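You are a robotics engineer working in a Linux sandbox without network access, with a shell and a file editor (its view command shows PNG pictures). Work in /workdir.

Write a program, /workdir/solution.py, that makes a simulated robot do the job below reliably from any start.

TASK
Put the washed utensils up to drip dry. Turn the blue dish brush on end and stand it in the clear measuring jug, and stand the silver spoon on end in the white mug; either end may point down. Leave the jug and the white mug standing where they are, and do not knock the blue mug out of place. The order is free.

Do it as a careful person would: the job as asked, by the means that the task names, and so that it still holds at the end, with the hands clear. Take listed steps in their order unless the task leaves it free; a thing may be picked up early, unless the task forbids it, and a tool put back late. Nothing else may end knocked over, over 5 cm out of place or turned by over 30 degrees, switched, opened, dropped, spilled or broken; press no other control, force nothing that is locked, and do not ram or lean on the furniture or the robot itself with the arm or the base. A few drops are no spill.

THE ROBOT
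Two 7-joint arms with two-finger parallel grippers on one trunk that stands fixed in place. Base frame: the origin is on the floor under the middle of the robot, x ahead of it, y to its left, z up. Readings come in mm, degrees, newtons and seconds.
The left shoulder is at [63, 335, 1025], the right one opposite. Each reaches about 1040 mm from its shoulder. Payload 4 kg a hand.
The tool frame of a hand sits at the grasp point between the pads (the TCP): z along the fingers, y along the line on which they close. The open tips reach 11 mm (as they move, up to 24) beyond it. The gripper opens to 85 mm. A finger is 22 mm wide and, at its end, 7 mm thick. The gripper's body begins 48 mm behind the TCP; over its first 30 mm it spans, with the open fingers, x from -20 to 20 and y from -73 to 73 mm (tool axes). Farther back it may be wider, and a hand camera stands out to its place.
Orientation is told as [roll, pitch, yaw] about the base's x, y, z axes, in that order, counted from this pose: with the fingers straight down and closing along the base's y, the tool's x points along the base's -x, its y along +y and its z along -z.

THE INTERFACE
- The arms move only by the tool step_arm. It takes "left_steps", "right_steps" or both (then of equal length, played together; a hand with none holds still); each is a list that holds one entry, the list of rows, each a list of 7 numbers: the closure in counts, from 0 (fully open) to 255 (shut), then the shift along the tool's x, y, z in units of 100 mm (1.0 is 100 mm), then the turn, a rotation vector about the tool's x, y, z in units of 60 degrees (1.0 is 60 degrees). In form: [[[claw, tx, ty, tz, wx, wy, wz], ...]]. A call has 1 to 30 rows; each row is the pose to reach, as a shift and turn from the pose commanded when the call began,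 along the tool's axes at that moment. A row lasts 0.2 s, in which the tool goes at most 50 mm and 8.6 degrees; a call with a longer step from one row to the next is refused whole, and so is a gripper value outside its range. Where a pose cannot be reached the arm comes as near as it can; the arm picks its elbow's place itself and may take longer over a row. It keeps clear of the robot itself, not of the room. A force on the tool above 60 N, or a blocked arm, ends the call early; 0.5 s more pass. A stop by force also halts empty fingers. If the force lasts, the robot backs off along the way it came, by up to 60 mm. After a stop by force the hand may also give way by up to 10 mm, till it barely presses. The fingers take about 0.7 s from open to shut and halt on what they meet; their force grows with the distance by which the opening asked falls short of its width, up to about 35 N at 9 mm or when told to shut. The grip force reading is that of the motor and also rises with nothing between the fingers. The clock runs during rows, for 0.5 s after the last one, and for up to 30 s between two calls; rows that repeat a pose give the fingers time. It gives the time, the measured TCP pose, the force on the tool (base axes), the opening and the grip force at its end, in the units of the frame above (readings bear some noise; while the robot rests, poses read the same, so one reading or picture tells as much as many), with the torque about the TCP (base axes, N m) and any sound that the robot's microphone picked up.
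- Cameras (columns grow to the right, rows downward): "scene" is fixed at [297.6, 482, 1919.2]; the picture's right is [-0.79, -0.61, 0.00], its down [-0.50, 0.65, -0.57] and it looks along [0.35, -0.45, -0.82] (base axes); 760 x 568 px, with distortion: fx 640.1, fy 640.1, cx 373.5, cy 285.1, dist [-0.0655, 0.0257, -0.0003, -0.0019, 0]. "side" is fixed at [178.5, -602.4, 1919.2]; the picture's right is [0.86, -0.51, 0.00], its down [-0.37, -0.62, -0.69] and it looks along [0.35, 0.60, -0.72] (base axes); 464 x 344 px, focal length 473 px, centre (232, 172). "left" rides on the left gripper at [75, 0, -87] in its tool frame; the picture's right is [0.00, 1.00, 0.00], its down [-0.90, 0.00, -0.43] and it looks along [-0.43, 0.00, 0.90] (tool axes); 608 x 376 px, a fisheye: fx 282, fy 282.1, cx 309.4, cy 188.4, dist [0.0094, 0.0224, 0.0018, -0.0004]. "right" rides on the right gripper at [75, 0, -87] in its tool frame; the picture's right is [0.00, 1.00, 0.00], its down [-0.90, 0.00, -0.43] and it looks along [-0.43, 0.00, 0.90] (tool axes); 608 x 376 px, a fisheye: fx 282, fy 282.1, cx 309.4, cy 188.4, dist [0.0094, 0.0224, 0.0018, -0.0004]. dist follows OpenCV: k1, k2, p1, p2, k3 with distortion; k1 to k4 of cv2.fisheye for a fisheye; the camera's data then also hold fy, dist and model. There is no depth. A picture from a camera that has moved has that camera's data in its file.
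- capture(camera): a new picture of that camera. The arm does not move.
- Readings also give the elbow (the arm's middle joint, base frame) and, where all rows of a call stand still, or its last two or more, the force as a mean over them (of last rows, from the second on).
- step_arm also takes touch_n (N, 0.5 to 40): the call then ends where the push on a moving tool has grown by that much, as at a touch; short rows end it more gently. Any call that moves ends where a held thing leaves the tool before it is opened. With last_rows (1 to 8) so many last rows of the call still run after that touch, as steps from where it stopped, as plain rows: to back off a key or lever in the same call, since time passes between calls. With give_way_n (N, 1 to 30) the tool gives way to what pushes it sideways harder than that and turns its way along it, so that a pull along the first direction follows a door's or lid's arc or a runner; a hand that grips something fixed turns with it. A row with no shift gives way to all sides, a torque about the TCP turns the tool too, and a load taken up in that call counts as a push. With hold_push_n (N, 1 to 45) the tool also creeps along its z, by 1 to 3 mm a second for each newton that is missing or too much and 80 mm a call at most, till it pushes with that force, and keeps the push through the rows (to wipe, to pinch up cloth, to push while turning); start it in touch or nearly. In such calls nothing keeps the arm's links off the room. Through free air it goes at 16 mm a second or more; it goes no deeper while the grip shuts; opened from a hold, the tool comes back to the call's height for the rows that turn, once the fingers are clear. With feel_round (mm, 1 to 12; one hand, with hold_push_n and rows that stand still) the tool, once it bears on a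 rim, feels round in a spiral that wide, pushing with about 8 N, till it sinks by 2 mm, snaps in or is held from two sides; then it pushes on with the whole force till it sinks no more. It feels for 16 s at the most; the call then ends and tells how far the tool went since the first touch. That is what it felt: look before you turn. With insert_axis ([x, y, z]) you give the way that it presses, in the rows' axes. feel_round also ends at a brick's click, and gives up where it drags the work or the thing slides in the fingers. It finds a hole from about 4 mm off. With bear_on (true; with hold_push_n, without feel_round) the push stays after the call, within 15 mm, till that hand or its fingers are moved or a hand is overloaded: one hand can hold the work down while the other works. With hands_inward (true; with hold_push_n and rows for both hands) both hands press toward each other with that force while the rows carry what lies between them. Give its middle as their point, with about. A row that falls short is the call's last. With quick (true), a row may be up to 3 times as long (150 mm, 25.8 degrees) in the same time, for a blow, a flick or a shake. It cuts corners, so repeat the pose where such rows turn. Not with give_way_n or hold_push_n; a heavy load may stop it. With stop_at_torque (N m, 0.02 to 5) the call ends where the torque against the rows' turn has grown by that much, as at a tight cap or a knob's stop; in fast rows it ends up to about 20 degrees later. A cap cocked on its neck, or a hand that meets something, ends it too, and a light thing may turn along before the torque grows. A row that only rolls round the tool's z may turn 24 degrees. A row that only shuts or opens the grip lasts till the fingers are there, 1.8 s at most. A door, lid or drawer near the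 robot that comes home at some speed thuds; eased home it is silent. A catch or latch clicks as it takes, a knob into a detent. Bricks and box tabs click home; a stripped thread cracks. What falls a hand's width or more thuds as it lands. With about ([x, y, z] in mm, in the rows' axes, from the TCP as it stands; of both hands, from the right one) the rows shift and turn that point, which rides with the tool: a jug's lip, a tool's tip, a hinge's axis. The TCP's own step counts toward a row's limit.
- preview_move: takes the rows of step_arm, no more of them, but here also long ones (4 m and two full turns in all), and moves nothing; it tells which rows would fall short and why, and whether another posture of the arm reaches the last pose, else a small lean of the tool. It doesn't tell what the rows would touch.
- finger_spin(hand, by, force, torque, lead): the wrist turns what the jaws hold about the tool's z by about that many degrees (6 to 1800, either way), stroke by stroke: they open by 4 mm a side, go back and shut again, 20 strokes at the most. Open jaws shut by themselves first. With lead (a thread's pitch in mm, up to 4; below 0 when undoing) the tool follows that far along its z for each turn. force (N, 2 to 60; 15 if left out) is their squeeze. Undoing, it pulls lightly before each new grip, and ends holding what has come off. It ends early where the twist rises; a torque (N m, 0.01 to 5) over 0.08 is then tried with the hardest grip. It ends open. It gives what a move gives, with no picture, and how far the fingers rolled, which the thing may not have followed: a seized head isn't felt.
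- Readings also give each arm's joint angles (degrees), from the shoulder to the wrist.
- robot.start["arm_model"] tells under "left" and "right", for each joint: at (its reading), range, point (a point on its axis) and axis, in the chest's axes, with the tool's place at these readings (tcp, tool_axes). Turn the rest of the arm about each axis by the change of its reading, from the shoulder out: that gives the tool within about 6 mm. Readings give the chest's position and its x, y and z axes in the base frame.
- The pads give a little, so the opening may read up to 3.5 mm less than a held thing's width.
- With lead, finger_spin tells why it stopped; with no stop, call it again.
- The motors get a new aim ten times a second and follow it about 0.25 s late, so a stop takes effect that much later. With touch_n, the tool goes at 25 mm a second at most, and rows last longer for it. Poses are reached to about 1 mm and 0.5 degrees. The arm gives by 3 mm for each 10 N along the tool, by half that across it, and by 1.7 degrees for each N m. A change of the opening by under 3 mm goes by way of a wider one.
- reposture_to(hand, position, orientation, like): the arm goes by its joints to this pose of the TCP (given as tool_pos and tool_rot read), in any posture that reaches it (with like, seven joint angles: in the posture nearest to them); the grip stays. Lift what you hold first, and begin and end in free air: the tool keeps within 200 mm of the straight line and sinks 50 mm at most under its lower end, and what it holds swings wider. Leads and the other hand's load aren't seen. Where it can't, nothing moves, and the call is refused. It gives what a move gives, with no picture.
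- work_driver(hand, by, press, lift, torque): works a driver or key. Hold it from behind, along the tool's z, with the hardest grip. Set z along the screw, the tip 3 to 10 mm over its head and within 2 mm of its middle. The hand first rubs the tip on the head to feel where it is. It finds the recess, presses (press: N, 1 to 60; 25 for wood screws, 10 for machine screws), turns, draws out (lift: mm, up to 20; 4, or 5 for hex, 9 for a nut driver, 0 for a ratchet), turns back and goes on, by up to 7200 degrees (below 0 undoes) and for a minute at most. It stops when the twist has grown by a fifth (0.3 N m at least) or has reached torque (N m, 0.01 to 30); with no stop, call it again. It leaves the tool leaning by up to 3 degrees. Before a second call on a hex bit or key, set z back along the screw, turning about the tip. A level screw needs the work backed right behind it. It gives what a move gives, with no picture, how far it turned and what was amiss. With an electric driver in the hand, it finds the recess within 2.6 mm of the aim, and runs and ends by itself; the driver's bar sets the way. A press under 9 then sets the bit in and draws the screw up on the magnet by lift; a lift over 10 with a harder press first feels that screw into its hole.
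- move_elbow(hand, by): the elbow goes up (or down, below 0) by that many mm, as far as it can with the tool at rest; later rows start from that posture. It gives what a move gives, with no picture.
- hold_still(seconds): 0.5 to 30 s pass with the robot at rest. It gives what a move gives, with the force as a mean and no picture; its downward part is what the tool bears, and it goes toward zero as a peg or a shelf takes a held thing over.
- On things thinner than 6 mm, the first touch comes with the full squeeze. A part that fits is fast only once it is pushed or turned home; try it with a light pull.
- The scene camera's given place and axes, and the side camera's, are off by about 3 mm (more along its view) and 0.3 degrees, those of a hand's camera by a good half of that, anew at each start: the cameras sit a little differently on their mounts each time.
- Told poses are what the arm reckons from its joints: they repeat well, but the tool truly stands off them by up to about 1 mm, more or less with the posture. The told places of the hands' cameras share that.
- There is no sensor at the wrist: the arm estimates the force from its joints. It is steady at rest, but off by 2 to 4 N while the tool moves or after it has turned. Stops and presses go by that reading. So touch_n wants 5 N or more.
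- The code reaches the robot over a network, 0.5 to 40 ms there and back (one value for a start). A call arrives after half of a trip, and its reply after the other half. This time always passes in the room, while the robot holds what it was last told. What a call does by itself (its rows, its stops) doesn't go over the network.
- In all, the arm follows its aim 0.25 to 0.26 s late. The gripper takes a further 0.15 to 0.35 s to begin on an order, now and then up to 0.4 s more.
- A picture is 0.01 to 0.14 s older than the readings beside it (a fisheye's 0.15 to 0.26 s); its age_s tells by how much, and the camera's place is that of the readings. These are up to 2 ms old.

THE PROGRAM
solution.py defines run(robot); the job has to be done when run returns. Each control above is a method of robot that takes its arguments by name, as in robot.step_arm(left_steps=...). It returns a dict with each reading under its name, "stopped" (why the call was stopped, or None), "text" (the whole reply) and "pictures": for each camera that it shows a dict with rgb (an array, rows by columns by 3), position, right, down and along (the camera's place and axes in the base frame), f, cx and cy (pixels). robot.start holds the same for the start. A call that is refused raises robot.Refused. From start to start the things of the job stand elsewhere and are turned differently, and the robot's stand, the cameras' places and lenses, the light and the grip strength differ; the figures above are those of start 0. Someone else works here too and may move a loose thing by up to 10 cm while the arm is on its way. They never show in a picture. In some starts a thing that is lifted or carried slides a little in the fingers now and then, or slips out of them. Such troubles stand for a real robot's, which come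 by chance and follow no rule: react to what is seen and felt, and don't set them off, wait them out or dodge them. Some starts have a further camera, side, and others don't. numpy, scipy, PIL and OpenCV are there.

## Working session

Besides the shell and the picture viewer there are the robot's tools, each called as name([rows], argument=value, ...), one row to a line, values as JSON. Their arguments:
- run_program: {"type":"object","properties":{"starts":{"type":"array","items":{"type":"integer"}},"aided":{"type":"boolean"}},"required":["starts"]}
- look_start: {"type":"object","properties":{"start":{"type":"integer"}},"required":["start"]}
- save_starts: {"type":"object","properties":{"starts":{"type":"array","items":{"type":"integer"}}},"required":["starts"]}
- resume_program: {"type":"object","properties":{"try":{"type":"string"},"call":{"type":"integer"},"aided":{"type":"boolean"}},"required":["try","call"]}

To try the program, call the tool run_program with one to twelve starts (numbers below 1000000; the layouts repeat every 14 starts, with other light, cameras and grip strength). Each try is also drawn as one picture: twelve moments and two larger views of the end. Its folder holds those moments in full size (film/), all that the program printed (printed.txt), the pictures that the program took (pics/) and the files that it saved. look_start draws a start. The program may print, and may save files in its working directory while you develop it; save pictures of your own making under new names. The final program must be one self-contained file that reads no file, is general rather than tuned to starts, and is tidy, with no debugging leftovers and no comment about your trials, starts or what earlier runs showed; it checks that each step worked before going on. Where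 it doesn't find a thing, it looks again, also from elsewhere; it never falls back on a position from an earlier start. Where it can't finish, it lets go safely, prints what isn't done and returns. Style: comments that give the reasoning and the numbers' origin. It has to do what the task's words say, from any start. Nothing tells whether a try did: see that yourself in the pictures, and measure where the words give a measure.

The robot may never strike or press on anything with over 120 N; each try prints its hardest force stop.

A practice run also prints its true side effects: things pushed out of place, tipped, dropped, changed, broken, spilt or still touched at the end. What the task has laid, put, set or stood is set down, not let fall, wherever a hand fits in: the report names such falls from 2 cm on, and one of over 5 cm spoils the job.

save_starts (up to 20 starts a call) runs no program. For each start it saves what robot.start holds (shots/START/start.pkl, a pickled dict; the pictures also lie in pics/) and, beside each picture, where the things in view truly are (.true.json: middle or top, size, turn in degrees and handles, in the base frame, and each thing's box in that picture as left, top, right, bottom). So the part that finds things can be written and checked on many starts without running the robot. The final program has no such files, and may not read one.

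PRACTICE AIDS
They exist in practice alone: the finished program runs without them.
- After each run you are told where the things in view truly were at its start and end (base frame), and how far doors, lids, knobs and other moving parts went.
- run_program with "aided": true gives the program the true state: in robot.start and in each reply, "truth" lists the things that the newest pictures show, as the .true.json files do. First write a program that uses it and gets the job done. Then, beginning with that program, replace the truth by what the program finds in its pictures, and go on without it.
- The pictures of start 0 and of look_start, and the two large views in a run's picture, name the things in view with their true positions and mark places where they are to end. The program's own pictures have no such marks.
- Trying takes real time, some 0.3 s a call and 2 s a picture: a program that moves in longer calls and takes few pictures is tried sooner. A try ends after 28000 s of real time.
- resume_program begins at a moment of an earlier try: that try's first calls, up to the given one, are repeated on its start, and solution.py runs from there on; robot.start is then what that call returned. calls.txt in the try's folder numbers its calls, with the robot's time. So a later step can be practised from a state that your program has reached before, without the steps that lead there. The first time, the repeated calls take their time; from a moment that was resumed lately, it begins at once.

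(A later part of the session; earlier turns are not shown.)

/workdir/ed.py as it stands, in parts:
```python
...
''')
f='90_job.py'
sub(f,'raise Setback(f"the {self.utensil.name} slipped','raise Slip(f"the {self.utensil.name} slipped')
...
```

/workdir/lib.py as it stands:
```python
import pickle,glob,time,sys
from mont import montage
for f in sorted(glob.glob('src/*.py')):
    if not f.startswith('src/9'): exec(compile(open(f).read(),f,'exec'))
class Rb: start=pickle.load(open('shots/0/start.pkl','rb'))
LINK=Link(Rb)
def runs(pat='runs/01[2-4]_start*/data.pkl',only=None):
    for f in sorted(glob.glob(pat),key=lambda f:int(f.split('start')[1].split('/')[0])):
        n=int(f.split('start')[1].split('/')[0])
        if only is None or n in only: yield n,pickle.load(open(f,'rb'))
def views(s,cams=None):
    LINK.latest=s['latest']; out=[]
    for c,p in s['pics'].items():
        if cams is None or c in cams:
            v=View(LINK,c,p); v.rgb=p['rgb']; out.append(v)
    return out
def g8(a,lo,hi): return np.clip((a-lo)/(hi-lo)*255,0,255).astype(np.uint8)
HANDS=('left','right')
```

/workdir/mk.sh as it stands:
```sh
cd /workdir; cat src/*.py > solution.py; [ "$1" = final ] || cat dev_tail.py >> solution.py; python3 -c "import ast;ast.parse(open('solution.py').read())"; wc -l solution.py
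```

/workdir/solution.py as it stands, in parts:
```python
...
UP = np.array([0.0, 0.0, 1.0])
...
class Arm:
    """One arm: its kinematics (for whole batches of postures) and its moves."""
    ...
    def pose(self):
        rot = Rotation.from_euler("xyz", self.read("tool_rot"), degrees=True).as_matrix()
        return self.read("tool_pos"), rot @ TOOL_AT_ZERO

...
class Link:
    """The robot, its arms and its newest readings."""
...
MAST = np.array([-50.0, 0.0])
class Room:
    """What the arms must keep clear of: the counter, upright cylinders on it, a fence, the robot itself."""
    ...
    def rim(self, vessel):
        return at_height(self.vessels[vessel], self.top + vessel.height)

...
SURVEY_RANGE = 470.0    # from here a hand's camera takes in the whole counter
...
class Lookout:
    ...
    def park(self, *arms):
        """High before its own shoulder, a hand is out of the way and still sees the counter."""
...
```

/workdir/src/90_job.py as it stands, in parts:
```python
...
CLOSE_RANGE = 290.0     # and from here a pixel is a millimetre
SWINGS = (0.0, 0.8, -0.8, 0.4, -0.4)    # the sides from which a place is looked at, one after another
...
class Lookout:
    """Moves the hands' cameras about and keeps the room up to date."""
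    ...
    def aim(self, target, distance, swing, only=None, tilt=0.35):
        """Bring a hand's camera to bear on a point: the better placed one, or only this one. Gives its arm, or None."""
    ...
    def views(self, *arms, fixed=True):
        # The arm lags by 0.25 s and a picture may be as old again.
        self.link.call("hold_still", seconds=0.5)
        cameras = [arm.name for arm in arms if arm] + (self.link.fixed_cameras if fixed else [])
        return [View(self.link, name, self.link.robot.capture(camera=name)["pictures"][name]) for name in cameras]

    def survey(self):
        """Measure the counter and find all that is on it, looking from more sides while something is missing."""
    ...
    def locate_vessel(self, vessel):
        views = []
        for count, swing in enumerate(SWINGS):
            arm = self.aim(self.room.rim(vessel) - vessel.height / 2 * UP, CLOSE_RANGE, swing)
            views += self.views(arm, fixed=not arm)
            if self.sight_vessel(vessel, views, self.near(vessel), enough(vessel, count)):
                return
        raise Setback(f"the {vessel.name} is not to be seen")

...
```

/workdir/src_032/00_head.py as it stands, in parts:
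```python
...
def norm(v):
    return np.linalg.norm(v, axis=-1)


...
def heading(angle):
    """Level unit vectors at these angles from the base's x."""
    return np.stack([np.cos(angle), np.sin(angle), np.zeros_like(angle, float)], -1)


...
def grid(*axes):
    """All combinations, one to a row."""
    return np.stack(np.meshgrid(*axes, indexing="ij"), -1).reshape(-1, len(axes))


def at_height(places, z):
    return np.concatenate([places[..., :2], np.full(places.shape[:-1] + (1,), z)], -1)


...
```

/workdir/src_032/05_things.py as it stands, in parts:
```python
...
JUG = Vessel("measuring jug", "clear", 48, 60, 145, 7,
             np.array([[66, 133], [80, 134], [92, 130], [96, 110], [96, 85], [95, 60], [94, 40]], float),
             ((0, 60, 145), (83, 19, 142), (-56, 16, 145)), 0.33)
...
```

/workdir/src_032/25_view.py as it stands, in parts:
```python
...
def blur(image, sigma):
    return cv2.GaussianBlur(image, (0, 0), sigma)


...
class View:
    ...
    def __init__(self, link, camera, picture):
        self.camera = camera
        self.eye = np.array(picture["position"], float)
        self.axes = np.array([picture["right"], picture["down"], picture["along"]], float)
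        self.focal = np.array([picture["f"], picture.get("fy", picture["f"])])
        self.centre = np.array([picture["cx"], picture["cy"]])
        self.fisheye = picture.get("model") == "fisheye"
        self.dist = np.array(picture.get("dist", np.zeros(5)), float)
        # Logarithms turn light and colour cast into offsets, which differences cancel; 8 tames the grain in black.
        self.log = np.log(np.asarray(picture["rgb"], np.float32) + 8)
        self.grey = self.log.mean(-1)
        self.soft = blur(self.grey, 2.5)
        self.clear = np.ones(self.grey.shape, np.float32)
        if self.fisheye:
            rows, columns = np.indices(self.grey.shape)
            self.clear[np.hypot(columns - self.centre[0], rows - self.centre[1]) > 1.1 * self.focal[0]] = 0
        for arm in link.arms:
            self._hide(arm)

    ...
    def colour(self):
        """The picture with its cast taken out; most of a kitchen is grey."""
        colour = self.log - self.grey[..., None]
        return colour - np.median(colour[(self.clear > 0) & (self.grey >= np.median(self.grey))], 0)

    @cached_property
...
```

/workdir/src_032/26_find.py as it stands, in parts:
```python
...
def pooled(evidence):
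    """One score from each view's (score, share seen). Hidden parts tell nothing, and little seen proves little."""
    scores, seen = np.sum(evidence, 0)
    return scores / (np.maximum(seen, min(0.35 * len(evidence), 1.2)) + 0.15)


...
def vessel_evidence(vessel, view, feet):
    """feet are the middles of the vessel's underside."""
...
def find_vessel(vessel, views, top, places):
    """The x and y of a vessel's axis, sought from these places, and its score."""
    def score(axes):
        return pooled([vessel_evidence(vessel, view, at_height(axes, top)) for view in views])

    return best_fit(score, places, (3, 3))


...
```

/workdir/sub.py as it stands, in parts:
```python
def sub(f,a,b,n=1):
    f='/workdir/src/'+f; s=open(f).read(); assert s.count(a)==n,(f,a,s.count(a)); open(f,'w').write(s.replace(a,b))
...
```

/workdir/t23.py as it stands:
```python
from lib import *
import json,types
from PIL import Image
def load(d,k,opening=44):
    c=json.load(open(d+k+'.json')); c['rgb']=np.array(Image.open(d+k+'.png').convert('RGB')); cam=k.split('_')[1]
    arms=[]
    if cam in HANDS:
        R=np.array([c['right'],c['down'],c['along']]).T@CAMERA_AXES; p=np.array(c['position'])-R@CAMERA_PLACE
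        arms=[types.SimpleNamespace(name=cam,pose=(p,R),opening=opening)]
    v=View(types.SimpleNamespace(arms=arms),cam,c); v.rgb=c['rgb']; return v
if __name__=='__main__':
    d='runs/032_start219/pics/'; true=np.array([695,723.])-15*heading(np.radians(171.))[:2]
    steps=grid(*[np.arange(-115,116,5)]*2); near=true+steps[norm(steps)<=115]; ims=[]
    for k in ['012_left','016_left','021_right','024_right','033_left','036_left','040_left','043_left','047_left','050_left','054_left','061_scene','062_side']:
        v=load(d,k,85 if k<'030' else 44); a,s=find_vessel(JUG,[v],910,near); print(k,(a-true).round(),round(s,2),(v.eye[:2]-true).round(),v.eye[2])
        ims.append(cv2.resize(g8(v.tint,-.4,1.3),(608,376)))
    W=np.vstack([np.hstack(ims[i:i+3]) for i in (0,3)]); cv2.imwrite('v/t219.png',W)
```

View /workdir/v/t219.png

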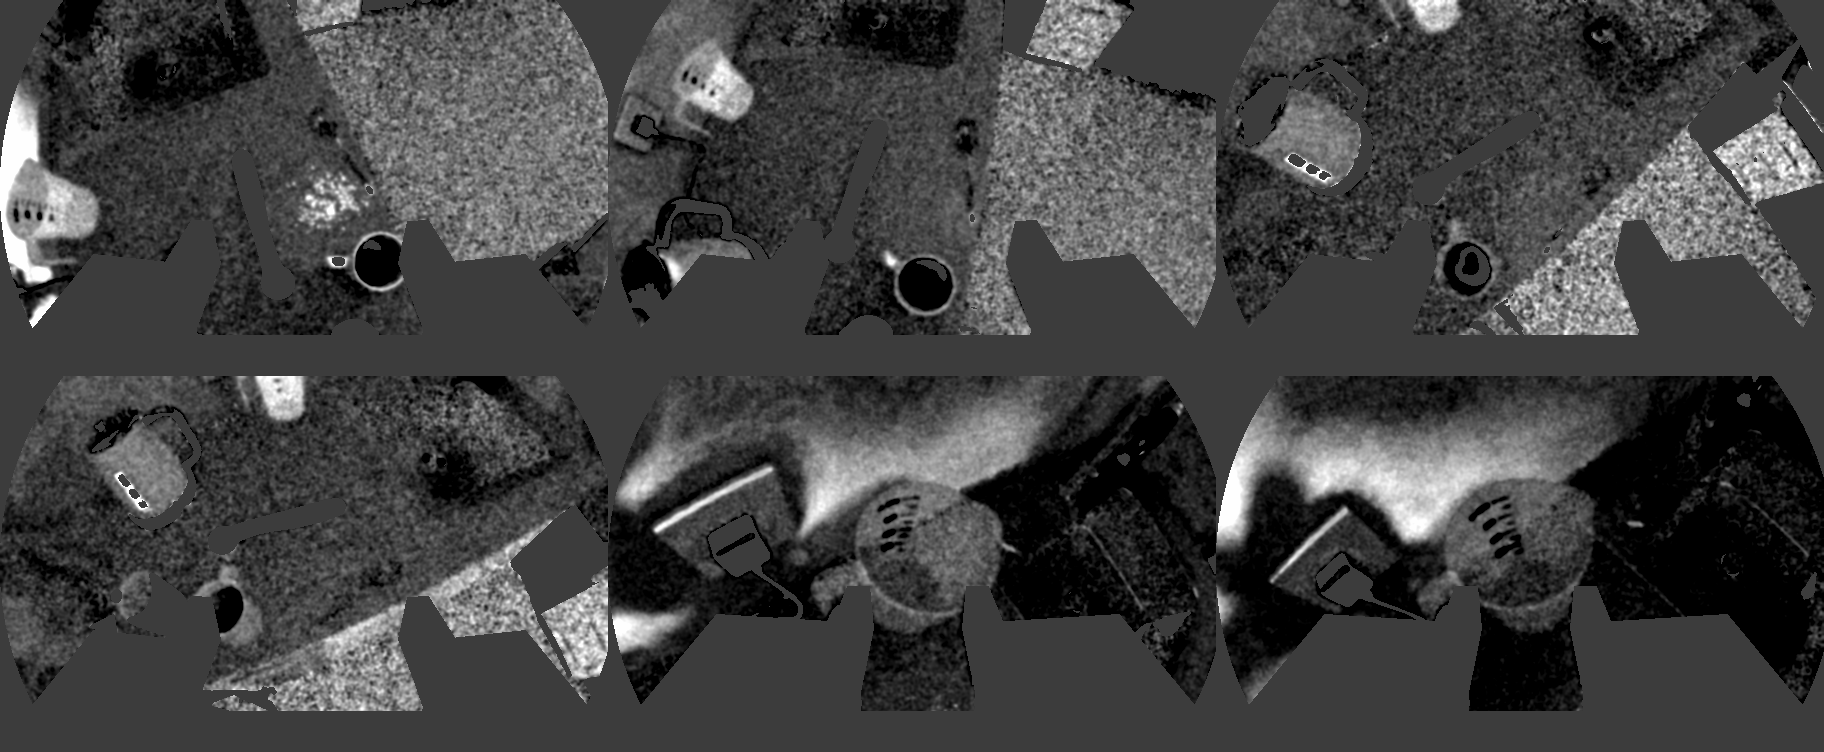

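```bash
cd /workdir; cat > t24.py <<'E'
from t23 import *
def tint(self,lim):
    t = blur(self.colour @ np.float32([-0.7, 1, -0.3]), 1.2) / 0.022
    telling = (blur(self.grey, 1.2) > np.log(60)) & (blur(self.blue, 2) < 0.04) & (blur(self.log.max(-1),1.2)<np.log(lim+8))
    return np.clip(t, -0.4, 1.3) * telling * self.clear
LIMS=(300,252,248,243,236,228)
steps=grid(*[np.arange(-115,116,5)]*2); steps=steps[norm(steps)<=115]
def ev(V,true):
    out=[]
    for lim in LIMS:
        for v in V: v.tint=tint(v,lim)
        a,s=find_vessel(JUG,V,910,true+steps[norm(steps)<8]); f=find_vessel(JUG,V,910,true+steps[norm(steps)>45])
        far=true+steps[norm(steps)>35]; fs=pooled([vessel_evidence(JUG,v,at_height(far,910.)) for v in V]).max()
        out.append((norm(a-true),s,fs))
    return np.array(out)
if __name__=='__main__':
    d='runs/032_start219/pics/'; true=np.array([695,723.])-15*heading(np.radians(171.))[:2]
    v=load(d,'033_left'); m=blur(v.rgb.max(-1).astype(np.float32),1.2); t=blur(v.colour @ np.float32([-0.7, 1, -0.3]), 1.2) / 0.022
    print([(b,round(float(np.median(t[(m>=b)&(m<b+3)&(v.clear>0)])),2)) for b in range(219,255,3)])
    for k in ['012_left','016_left','033_left','036_left','040_left','043_left','054_left','061_scene']:
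        r=ev([load(d,k,85 if k<'030' else 44)],true); print(k,' | '.join('%2.0f %.2f %.2f'%tuple(x) for x in r))
    R=[]
    for n,D in runs('runs/02[2-5]_start*/data.pkl'):
        s=next((s for s in D if s['tag']=='locate_vessel'),None)
        if s is None or 'measuring jug' not in s['truth']: continue
        t=s['truth']['measuring jug']; true=(np.array(t['centre'])-15*heading(np.radians(t['yaw'])))[:2]
        R.append(ev(views(s),true))
    R=np.array(R); print(len(R)); 
    for i,l in enumerate(LIMS): print(l,'err',np.percentile(R[:,i,0],[50,90,100]).round(1),'score',np.percentile(R[:,i,1],[0,10,50]).round(2),'false',np.percentile(R[:,i,2],[50,100]).round(2),'lead',np.percentile(R[:,i,1]-R[:,i,2],[0,10,50]).round(2))
E
export OMP_NUM_THREADS=1; timeout 570 python3 t24.py
```

```text
[(219, -0.17), (222, -0.17), (225, -0.19), (228, -0.21), (231, -0.23), (234, -0.23), (237, -0.22), (240, -0.24), (243, -0.21), (246, -0.13), (249, -0.1), (252, 0.24)]
012_left 17 0.25 0.36 |  9 0.43 0.27 | 10 0.42 0.25 | 11 0.40 0.26 |  9 0.39 0.26 | 18 0.36 0.26
016_left  9 0.49 0.28 |  9 0.49 0.28 |  9 0.49 0.28 |  9 0.49 0.28 | 10 0.54 0.29 |  6 0.56 0.29
033_left  7 0.19 0.19 |  2 0.24 0.11 |  2 0.24 0.11 |  2 0.25 0.11 |  5 0.23 0.11 |  6 0.22 0.12
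036_left  3 0.10 0.21 |  6 0.22 0.09 |  5 0.22 0.11 |  5 0.21 0.10 |  1 0.18 0.10 |  1 0.17 0.10
040_left 18 0.06 0.23 |  9 0.09 0.09 |  9 0.09 0.09 | 14 0.08 0.09 | 15 0.08 0.09 | 15 0.08 0.11
043_left  5 0.29 0.14 |  5 0.28 0.14 |  5 0.29 0.14 |  5 0.29 0.11 |  5 0.29 0.11 |  3 0.24 0.12
054_left  5 0.32 0.11 |  5 0.32 0.11 |  5 0.32 0.11 |  5 0.32 0.11 |  5 0.32 0.11 |  4 0.32 0.11
061_scene  1 0.37 0.13 |  1 0.37 0.13 |  1 0.37 0.13 |  1 0.37 0.13 |  1 0.37 0.13 |  1 0.37 0.13
31
300 err [2.8 5.8 8.6] score [0.28 0.36 0.41] false [0.15 0.2 ] lead [0.13 0.19 0.27]
252 err [2.8 5.8 8.6] score [0.28 0.36 0.41] false [0.15 0.2 ] lead [0.13 0.19 0.27]
248 err [2.8 5.8 8.6] score [0.28 0.36 0.41] false [0.15 0.2 ] lead [0.13 0.19 0.27]
243 err [2.8 5.8 8.6] score [0.28 0.36 0.41] false [0.15 0.2 ] lead [0.13 0.19 0.27]
236 err [2.8 5.8 8.6] score [0.28 0.36 0.41] false [0.16 0.2 ] lead [0.13 0.19 0.27]
228 err [2.8 5.8 8.6] score [0.28 0.36 0.41] false [0.16 0.2 ] lead [0.13 0.19 0.27]
```

```bash
cd /workdir; cat > t25.py <<'E'
from t23 import *
def tint(self,mode):
    lim,med,lo=mode
    ok=blur(self.log.max(-1),1.2)<np.log(lim+8)
    c=self.log-self.grey[...,None]; sel=(self.clear>0)&(self.grey>=np.median(self.grey))
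    if med==1: sel=(self.clear>0)&ok; sel&=self.grey>=np.median(self.grey[ok])
    c=c-np.median(c[sel],0)
    t = blur(c @ np.float32([-0.7, 1, -0.3]), 1.2) / 0.022
    telling = (blur(self.grey, 1.2) > np.log(60)) & (blur(self.blue, 2) < 0.04) & ok
    return np.clip(t, lo, 1.3) * telling * self.clear
MODES=((300,0,-.4),(250,0,-.4),(250,1,-.4),(244,1,-.4),(250,0,-1),(250,1,-1),(244,1,-1))
steps=grid(*[np.arange(-115,116,5)]*2); steps=steps[norm(steps)<=115]
def ev(V,true):
    out=[]
    for m in MODES:
        for v in V: v.tint=tint(v,m).astype(np.float32)
        a,s=find_vessel(JUG,V,910,true+steps[norm(steps)<8])
        far=true+steps[norm(steps)>35]; fs=pooled([vessel_evidence(JUG,v,at_height(far,910.)) for v in V]).max()
        out.append((norm(a-true),s,fs))
    return np.array(out)
if __name__=='__main__':
    d='runs/032_start219/pics/'; true=np.array([695,723.])-15*heading(np.radians(171.))[:2]
    for k in ['012_left','016_left','033_left','036_left','040_left','043_left','054_left','061_scene']:
        r=ev([load(d,k,85 if k<'030' else 44)],true); print(k,' | '.join('%2.0f %.2f %.2f'%tuple(x) for x in r))
    v=load(d,'040_left'); cv2.imwrite('v/t219.png',np.vstack([np.hstack([g8(tint(v,m),-1,1.3) for m in MODES[i:i+3]]) for i in (0,4)]))
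    R=[]
    for n,D in runs('runs/02[2-5]_start*/data.pkl'):
        s=next((s for s in D if s['tag']=='locate_vessel'),None)
        if s is None or 'measuring jug' not in s['truth']: continue
        t=s['truth']['measuring jug']; true=(np.array(t['centre'])-15*heading(np.radians(t['yaw'])))[:2]
        R.append(ev(views(s),true))
    R=np.array(R); print(len(R)); 
    for i,l in enumerate(MODES): print(l,'err',np.percentile(R[:,i,0],[50,90,100]).round(1),'score',np.percentile(R[:,i,1],[0,10,50]).round(2),'false',np.percentile(R[:,i,2],[50,100]).round(2),'lead',np.percentile(R[:,i,1]-R[:,i,2],[0,10,50]).round(2))
E
export OMP_NUM_THREADS=1; timeout 570 python3 t25.py
```

```text
012_left 17 0.25 0.36 |  7 0.42 0.26 |  7 0.43 0.26 | 10 0.40 0.25 |  7 0.42 0.26 |  7 0.43 0.26 | 10 0.40 0.25
016_left  9 0.49 0.28 |  9 0.49 0.28 |  9 0.49 0.28 |  9 0.49 0.28 |  9 0.49 0.28 |  9 0.49 0.28 |  9 0.49 0.28
033_left  7 0.19 0.19 |  2 0.24 0.11 |  2 0.29 0.12 |  2 0.30 0.12 |  2 0.25 0.16 |  2 0.29 0.17 |  2 0.30 0.17
036_left  3 0.10 0.21 |  5 0.22 0.09 |  5 0.33 0.13 |  5 0.34 0.15 |  5 0.23 0.12 |  5 0.33 0.15 |  5 0.34 0.15
040_left 18 0.06 0.23 |  9 0.09 0.09 |  1 0.31 0.13 |  2 0.28 0.14 |  4 0.19 0.14 |  1 0.31 0.17 |  2 0.28 0.17
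043_left  5 0.29 0.14 |  5 0.29 0.14 |  5 0.31 0.14 |  5 0.33 0.13 |  5 0.29 0.14 |  5 0.31 0.14 |  5 0.33 0.14
054_left  5 0.32 0.11 |  5 0.32 0.11 |  5 0.32 0.11 |  5 0.32 0.11 |  5 0.32 0.13 |  5 0.32 0.13 |  5 0.32 0.13
061_scene  1 0.37 0.13 |  1 0.37 0.13 |  1 0.37 0.13 |  1 0.37 0.13 |  2 0.37 0.13 |  2 0.37 0.13 |  2 0.37 0.13
31
(300, 0, -0.4) err [2.8 5.8 8.6] score [0.28 0.36 0.41] false [0.15 0.2 ] lead [0.13 0.19 0.27]
(250, 0, -0.4) err [2.8 5.8 8.6] score [0.28 0.36 0.41] false [0.15 0.2 ] lead [0.13 0.19 0.27]
(250, 1, -0.4) err [2.8 5.7 8.6] score [0.28 0.36 0.41] false [0.15 0.2 ] lead [0.13 0.19 0.27]
(244, 1, -0.4) err [2.8 5.7 8.6] score [0.28 0.36 0.41] false [0.15 0.2 ] lead [0.13 0.19 0.27]
(250, 0, -1) err [2.9 7.5 8.6] score [0.28 0.33 0.41] false [0.16 0.21] lead [0.11 0.18 0.25]
(250, 1, -1) err [2.9 7.5 8.6] score [0.28 0.33 0.41] false [0.16 0.21] lead [0.11 0.18 0.25]
(244, 1, -1) err [2.9 7.5 8.6] score [0.28 0.33 0.41] false [0.16 0.21] lead [0.11 0.18 0.25]
```

View /workdir/v/t219.png

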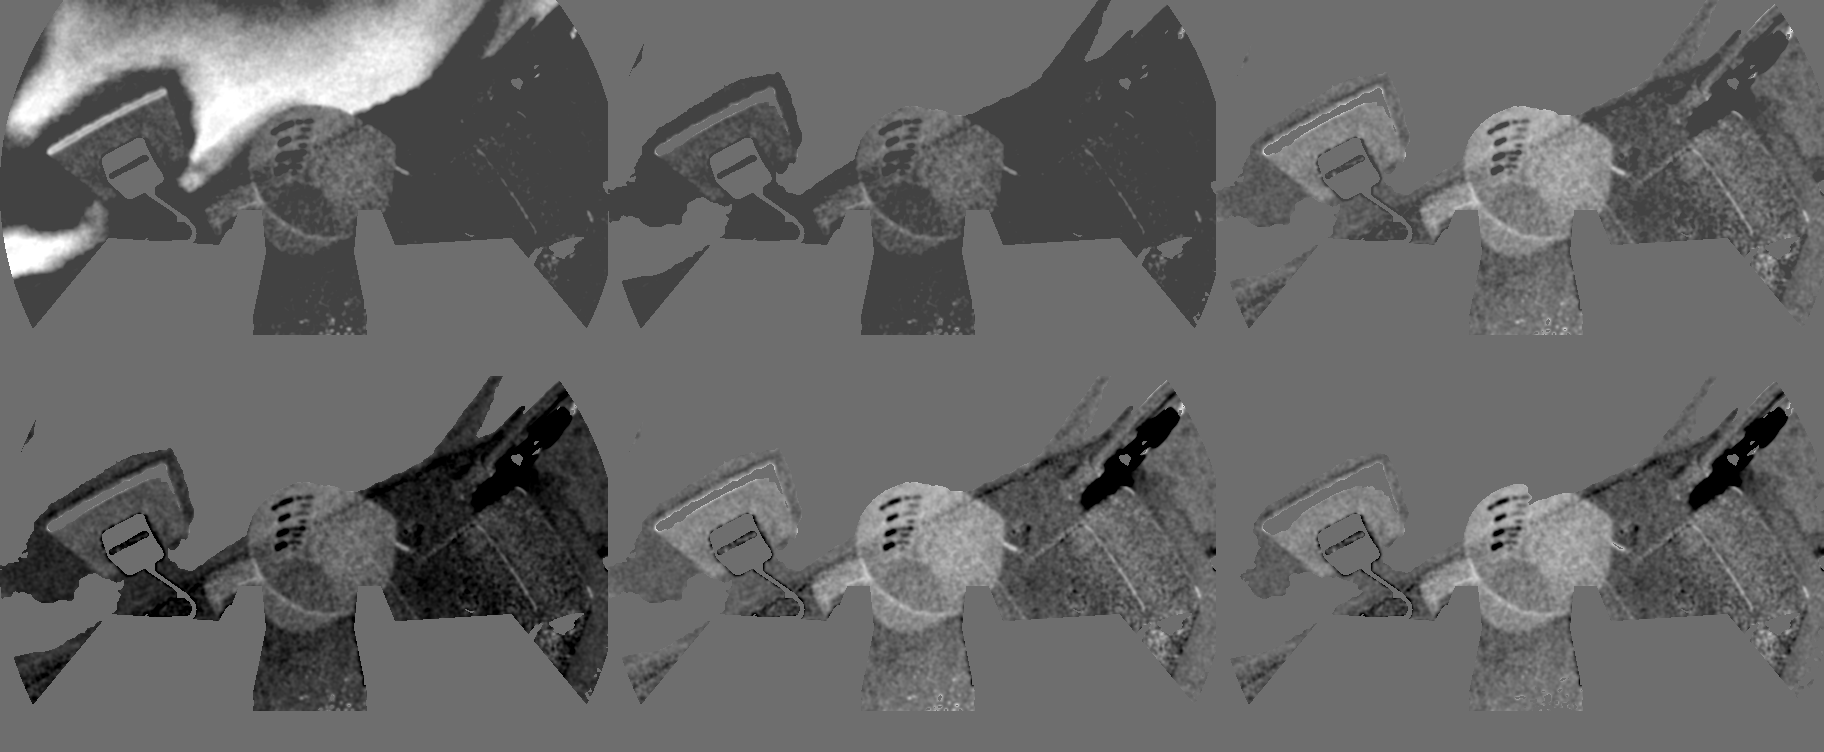

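```bash
cd /workdir; python3 - <<'E'
from sub import *
sub('25_view.py','''        self.soft = blur(self.grey, 2.5)
''','''        self.soft = blur(self.grey, 2.5)
        self.unclipped = blur(self.log.max(-1), 1.2) < np.log(250 + 8)     # a full channel falsifies the colour
''')
sub('25_view.py','''        return colour - np.median(colour[(self.clear > 0) & (self.grey >= np.median(self.grey))], 0)
''','''        bright = self.unclipped & (self.grey >= np.median(self.grey[self.unclipped]))
        return colour - np.median(colour[bright & (self.clear > 0)], 0)
''')
sub('25_view.py','''        telling = (blur(self.grey, 1.2) > np.log(60)) & (blur(self.blue, 2) < 0.04)
''','''        telling = self.unclipped & (blur(self.grey, 1.2) > np.log(60)) & (blur(self.blue, 2) < 0.04)
''')
sub('90_job.py','''        views = []
        for count, swing in enumerate(SWINGS):
            arm = self.aim(self.room.rim(vessel) - vessel.height / 2 * UP, CLOSE_RANGE, swing)
''','''        """A steep look places it best; each further one is more level, which shows the clear jug's wall better."""
        middle, views = self.room.rim(vessel) - vessel.height / 2 * UP, []
        for count, swing in enumerate(SWINGS):
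            arm = self.aim(middle, CLOSE_RANGE, swing, tilt=0.35 + 0.12 * count)
''')
E
cat v/simA.txt v/simB.txt | awk '{print $1}' | sort | uniq -c; grep -h -E "FAIL|UNPARKED|GAP" v/simA.txt v/simB.txt
pkill -f sim.py; rm -rf src_sim; cp -r src src_sim; export OMP_NUM_THREADS=1; (SRC=src_sim nohup python3 sim.py 0 "range(0,84)" > v/simC.txt 2>&1 &) ; (SRC=src_sim nohup python3 sim.py 1 "range(300,400)" > v/simD.txt 2>&1 &)
sh mk.sh final; python3 lint.py; cat >> solution.py <<'E'


HEAD_RADIUS = -500.0; MAST = np.array([-900., 0])
_f = Arm.follow
def _follow(self, *a, **k):
    r = _f(self, *a, **k)
    if r and 'touch_n' not in k: print('STOP', self.name, self.link.latest['time'], r[:50])
    return r
Arm.follow = _follow
_r = Arm.reposture
def _rep(self, q): print('REPOSTURE', self.name); _r(self, q)
Arm.reposture = _rep
def run(robot):
    link = Link(robot); lo = Lookout(link, Room(link)); lo.survey(); print({v.name: p.round() for v, p in lo.room.vessels.items()}, [a.pose[0] for a in link.arms])
    lo.locate_vessel(JUG); print(lo.room.vessels[JUG], link.latest['time'])
E
```

```text
     88 ok
ok   137 L11 56s drag? drR13 slip drR14 dl3 slip mv:spoon dr5 sr3 mv:spoon moved sr4 slip sr8 GAP2right@76 
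1847 solution.py
1848 lines; max 120
```

run_program(starts=[218,219], aided=true)

```text
start 218: the program ran to its end; ended at 64 s after 27 calls; force stops 0; side effects: none; picture: runs/035_start218/film.png
truly, at the start (base frame, mm): dish brush middle [754.0, -107.0, 930.0], turned -13.0 degrees; measuring jug middle [835.0, 29.0, 982.0], turned 180.0 degrees; spoon middle [534.0, -125.0, 919.0], turned -124.0 degrees; mug middle [517.0, 179.0, 957.0], turned -72.0 degrees; mug middle [567.0, 360.0, 957.0], turned 4.0 degrees
truly, at the end (base frame, mm): dish brush middle [754.0, -107.0, 930.0], turned -13.0 degrees; measuring jug middle [835.0, 29.0, 982.0], turned 180.0 degrees; spoon middle [534.0, -125.0, 919.0], turned -124.0 degrees; mug middle [517.0, 179.0, 957.0], turned -72.0 degrees; mug middle [567.0, 360.0, 957.0], turned 4.0 degrees; kettle lid middle [891.0, 244.0, 1125.0], turned to -0.0 degrees (shut 0.0, open 82.0); kettle switch middle [794.0, 192.0, 948.0], turned to 0.0 degrees (shut 0.0, open 14.0); kettle middle [890.0, 216.0, 1024.0], turned -90.0 degrees; kettle base middle [890.0, 248.0, 921.0], turned -90.0 degrees; kettle base plug middle [1085.0, 20.0, 1080.0], turned -90.0 degrees; kettle base cord middle [1049.0, 103.0, 937.0]; top sink unit drawer middle [718.0, 137.0, 779.0], slid to 0.0 (shut 0.0, open 475.0)
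truly, parts that move: kettle lid turns from 0 (shut) to 82 (open) degrees: -0 at the start, -0 to -0 on the way, -0 at the end; kettle switch turns from 0 (shut) to 14 (open) degrees: 0 at the start, 0 to 0 on the way, 0 at the end; top sink unit drawer slides from 0 (shut) to 475 (open) mm: 0 at the start, 0 to 0 on the way, 0 at the end
{'measuring jug': array([854.,  30.,   3.]), 'white mug': array([514., 197.,   5.]), 'blue mug': array([551., 362.,   0.]), 'kettle': array([895., 247.,   5.])} [array([ 362.7,  380. , 1315. ]), array([ 358.6, -331.9, 1325. ])]
[850.41134705  29.3804978    3.14159265] 63.9

start 219: the program ran to its end; ended at 60 s after 26 calls; force stops 0; side effects: none; picture: runs/035_start219/film.png
truly, at the start (base frame, mm): dish brush middle [567.0, 377.0, 930.0], turned 177.0 degrees; measuring jug middle [695.0, 723.0, 982.0], turned 171.0 degrees; spoon middle [635.0, 202.0, 919.0], turned 12.0 degrees; mug middle [456.0, 256.0, 957.0], turned 69.0 degrees; mug middle [308.0, 318.0, 957.0], turned 153.0 degrees; kettle lid middle [355.0, 591.0, 1125.0], turned to -0.0 degrees (shut 0.0, open 82.0); kettle switch middle [407.0, 493.0, 948.0], turned to 0.0 degrees (shut 0.0, open 14.0); kettle middle [383.0, 590.0, 1024.0], turned 0.0 degrees; kettle base middle [352.0, 590.0, 921.0], turned 0.0 degrees
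truly, at the end (base frame, mm): dish brush middle [567.0, 377.0, 930.0], turned 177.0 degrees; measuring jug middle [695.0, 723.0, 982.0], turned 171.0 degrees; spoon middle [635.0, 202.0, 919.0], turned 12.0 degrees; mug middle [456.0, 256.0, 957.0], turned 69.0 degrees; mug middle [308.0, 318.0, 957.0], turned 153.0 degrees; kettle base plug middle [580.0, 785.0, 1080.0], turned 0.0 degrees; kettle base cord middle [497.0, 749.0, 937.0]; kettle lid middle [355.0, 591.0, 1125.0], turned to -0.0 degrees (shut 0.0, open 82.0); kettle middle [383.0, 590.0, 1024.0], turned 0.0 degrees; kettle switch middle [407.0, 493.0, 948.0], turned to 0.0 degrees (shut 0.0, open 14.0); plug middle [902.0, 714.0, 926.0], turned 0.0 degrees; kettle base middle [352.0, 590.0, 921.0], turned 0.0 degrees
truly, parts that move: kettle lid turns from 0 (shut) to 82 (open) degrees: -0 at the start, -0 to -0 on the way, -0 at the end; kettle switch turns from 0 (shut) to 14 (open) degrees: 0 at the start, 0 to 0 on the way, 0 at the end
{'measuring jug': array([712., 725.,   3.]), 'white mug': array([450., 240.,   1.]), 'blue mug': array([325., 312.,   3.]), 'kettle': array([347., 587.,   6.])} [array([ 357.9,  374.7, 1313.9]), array([ 366.4, -329.9, 1324.9])]
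[709.14421679 721.98966274   2.98451302] 60.5
```

```bash
cd /workdir; sh mk.sh final; cat >> solution.py <<'E'


HEAD_RADIUS = -500.0; MAST = np.array([-900., 0])
_f = Arm.follow
def _follow(self, *a, **k):
    r = _f(self, *a, **k)
    if r and 'touch_n' not in k: print('STOP', self.name, self.link.latest['time'], r[:50])
    return r
Arm.follow = _follow
_r = Arm.reposture
def _rep(self, q): print('REPOSTURE', self.name); _r(self, q)
Arm.reposture = _rep
def run(robot):
    robot.start['pictures'] = {c: robot.capture(camera=c)['pictures'][c] for c in ('scene', 'side')}
    link = Link(robot); lo = Lookout(link, Room(link)); print(lo.middle.round(), link.arms[1].pose[0])
    print(lo.aim(np.array([720., 60, 910]), SURVEY_RANGE, 0.8, link.arms[1]), link.arms[1].pose[0])
    lo.park(*link.arms); print([a.pose[0] for a in link.arms], link.latest['time'])
E
```

```text
1847 solution.py
```

resume_program(try="032_start218", call=19)

```text
start 218: the program ran to its end; ended at 37 s after 4 calls; force stops 0; side effects: none; picture: runs/036_start218/film.png
truly, at the start (base frame, mm): dish brush middle [754.0, -107.0, 930.0], turned -13.0 degrees; measuring jug middle [835.0, 29.0, 982.0], turned 180.0 degrees; spoon middle [534.0, -125.0, 919.0], turned -124.0 degrees; mug middle [517.0, 179.0, 957.0], turned -72.0 degrees; mug middle [567.0, 360.0, 957.0], turned 4.0 degrees
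truly, at the end (base frame, mm): dish brush middle [754.0, -107.0, 930.0], turned -13.0 degrees; measuring jug middle [835.0, 29.0, 982.0], turned 180.0 degrees; spoon middle [534.0, -125.0, 919.0], turned -124.0 degrees; mug middle [517.0, 179.0, 957.0], turned -72.0 degrees; mug middle [567.0, 360.0, 957.0], turned 4.0 degrees
truly, parts that move: kettle lid turns from 0 (shut) to 82 (open) degrees: -0 at the start, -0 to -0 on the way, -0 at the end; kettle switch turns from 0 (shut) to 14 (open) degrees: 0 at the start, 0 to 0 on the way, 0 at the end
[401. 350. 900.] [ 249.   222.8 1317. ]
<<run_path>.Arm object at 0x7f1cddebd450> [ 663.9  -25.7 1255.1]
[array([ 362.8,  382.1, 1314. ]), array([ 356.2, -330. , 1327.2])] 37.4
```

```bash
cd /workdir; sed -i '/print(lo.aim(np.array(\[720/d' solution.py; tail -5 solution.py
```

```text
Arm.reposture = _rep
def run(robot):
    robot.start['pictures'] = {c: robot.capture(camera=c)['pictures'][c] for c in ('scene', 'side')}
    link = Link(robot); lo = Lookout(link, Room(link)); print(lo.middle.round(), link.arms[1].pose[0])
    lo.park(*link.arms); print([a.pose[0] for a in link.arms], link.latest['time'])
```

resume_program(try="032_start218", call=19)

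```text
start 218: the program ran to its end; ended at 41 s after 5 calls; force stops 0; side effects: none; picture: runs/037_start218/film.png
truly, at the start (base frame, mm): dish brush middle [754.0, -107.0, 930.0], turned -13.0 degrees; measuring jug middle [835.0, 29.0, 982.0], turned 180.0 degrees; spoon middle [534.0, -125.0, 919.0], turned -124.0 degrees; mug middle [517.0, 179.0, 957.0], turned -72.0 degrees; mug middle [567.0, 360.0, 957.0], turned 4.0 degrees
truly, at the end (base frame, mm): dish brush middle [754.0, -107.0, 930.0], turned -13.0 degrees; measuring jug middle [835.0, 29.0, 982.0], turned 180.0 degrees; spoon middle [534.0, -125.0, 919.0], turned -124.0 degrees; mug middle [517.0, 179.0, 957.0], turned -72.0 degrees; mug middle [567.0, 360.0, 957.0], turned 4.0 degrees
[401. 350. 900.] [ 249.   222.8 1317. ]
STOP right 31.0 the arm fell short
STOP right 34.1 the arm fell short
REPOSTURE right
[array([ 362.8,  382. , 1314. ]), array([ 359.3, -331.6, 1326.8])] 41.4
```

```bash
cd /workdir; sed -i '/^HEAD_RADIUS = -500/d' solution.py; cat v/simC.txt v/simD.txt
```

```text
ok   0 L0 34s drR9 dl5 sl3 slip sl4  
ok   1 L1 29s dl4 mv:jug vmoved dr5 mv:spoon sr3  
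ok   2 L2 50s dlR8 dr3 sr3  
ok   3 L3 20s dr3 sr3  
ok   4 L4 110s mv:brush drR10 dl5 slip dlR9 slip drR13 dr3 slip drR8 slip dr4 slip dr5 slip dlR11 slip drR10 slip dr5 sr3 slip sr4 slip sr6 slip sr6  
ok   300 L6 40s drR9 slip drR12 slip drR9 slip dr3 sr3  
ok   301 L7 68s drR10 dr7 slip drR20 dr7 mv:spoon sr3 mv:spoon moved sr4  
ok   302 L8 70s dlR8 slip dlR7 mv:jug vmoved dlR7 dr3 slip dl4 slip drR8 dr4 sl3 slip sr3  
ok   303 L9 20s dl4 sl7  
ok   304 L10 28s mv:jug dr4 slip dl3 sr3  
```

resume_program(try="032_start218", call=19)

```text
start 218: the program ran to its end; ended at 37 s after 4 calls; force stops 0; side effects: none; picture: runs/038_start218/film.png
truly, at the start (base frame, mm): dish brush middle [754.0, -107.0, 930.0], turned -13.0 degrees; measuring jug middle [835.0, 29.0, 982.0], turned 180.0 degrees; spoon middle [534.0, -125.0, 919.0], turned -124.0 degrees; mug middle [517.0, 179.0, 957.0], turned -72.0 degrees; mug middle [567.0, 360.0, 957.0], turned 4.0 degrees
truly, at the end (base frame, mm): dish brush middle [754.0, -107.0, 930.0], turned -13.0 degrees; measuring jug middle [835.0, 29.0, 982.0], turned 180.0 degrees; spoon middle [534.0, -125.0, 919.0], turned -124.0 degrees; mug middle [517.0, 179.0, 957.0], turned -72.0 degrees; mug middle [567.0, 360.0, 957.0], turned 4.0 degrees
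[401. 350. 900.] [ 249.   222.8 1317. ]
[array([ 362.7,  382.1, 1313.9]), array([ 358.4, -330.1, 1326.8])] 36.9
```

```bash
cd /workdir; sh mk.sh final; python3 lint.py; cp solution.py sol_039.py; rm -rf src_039; cp -r src src_039
```

```text
1847 solution.py
1848 lines; max 120
```

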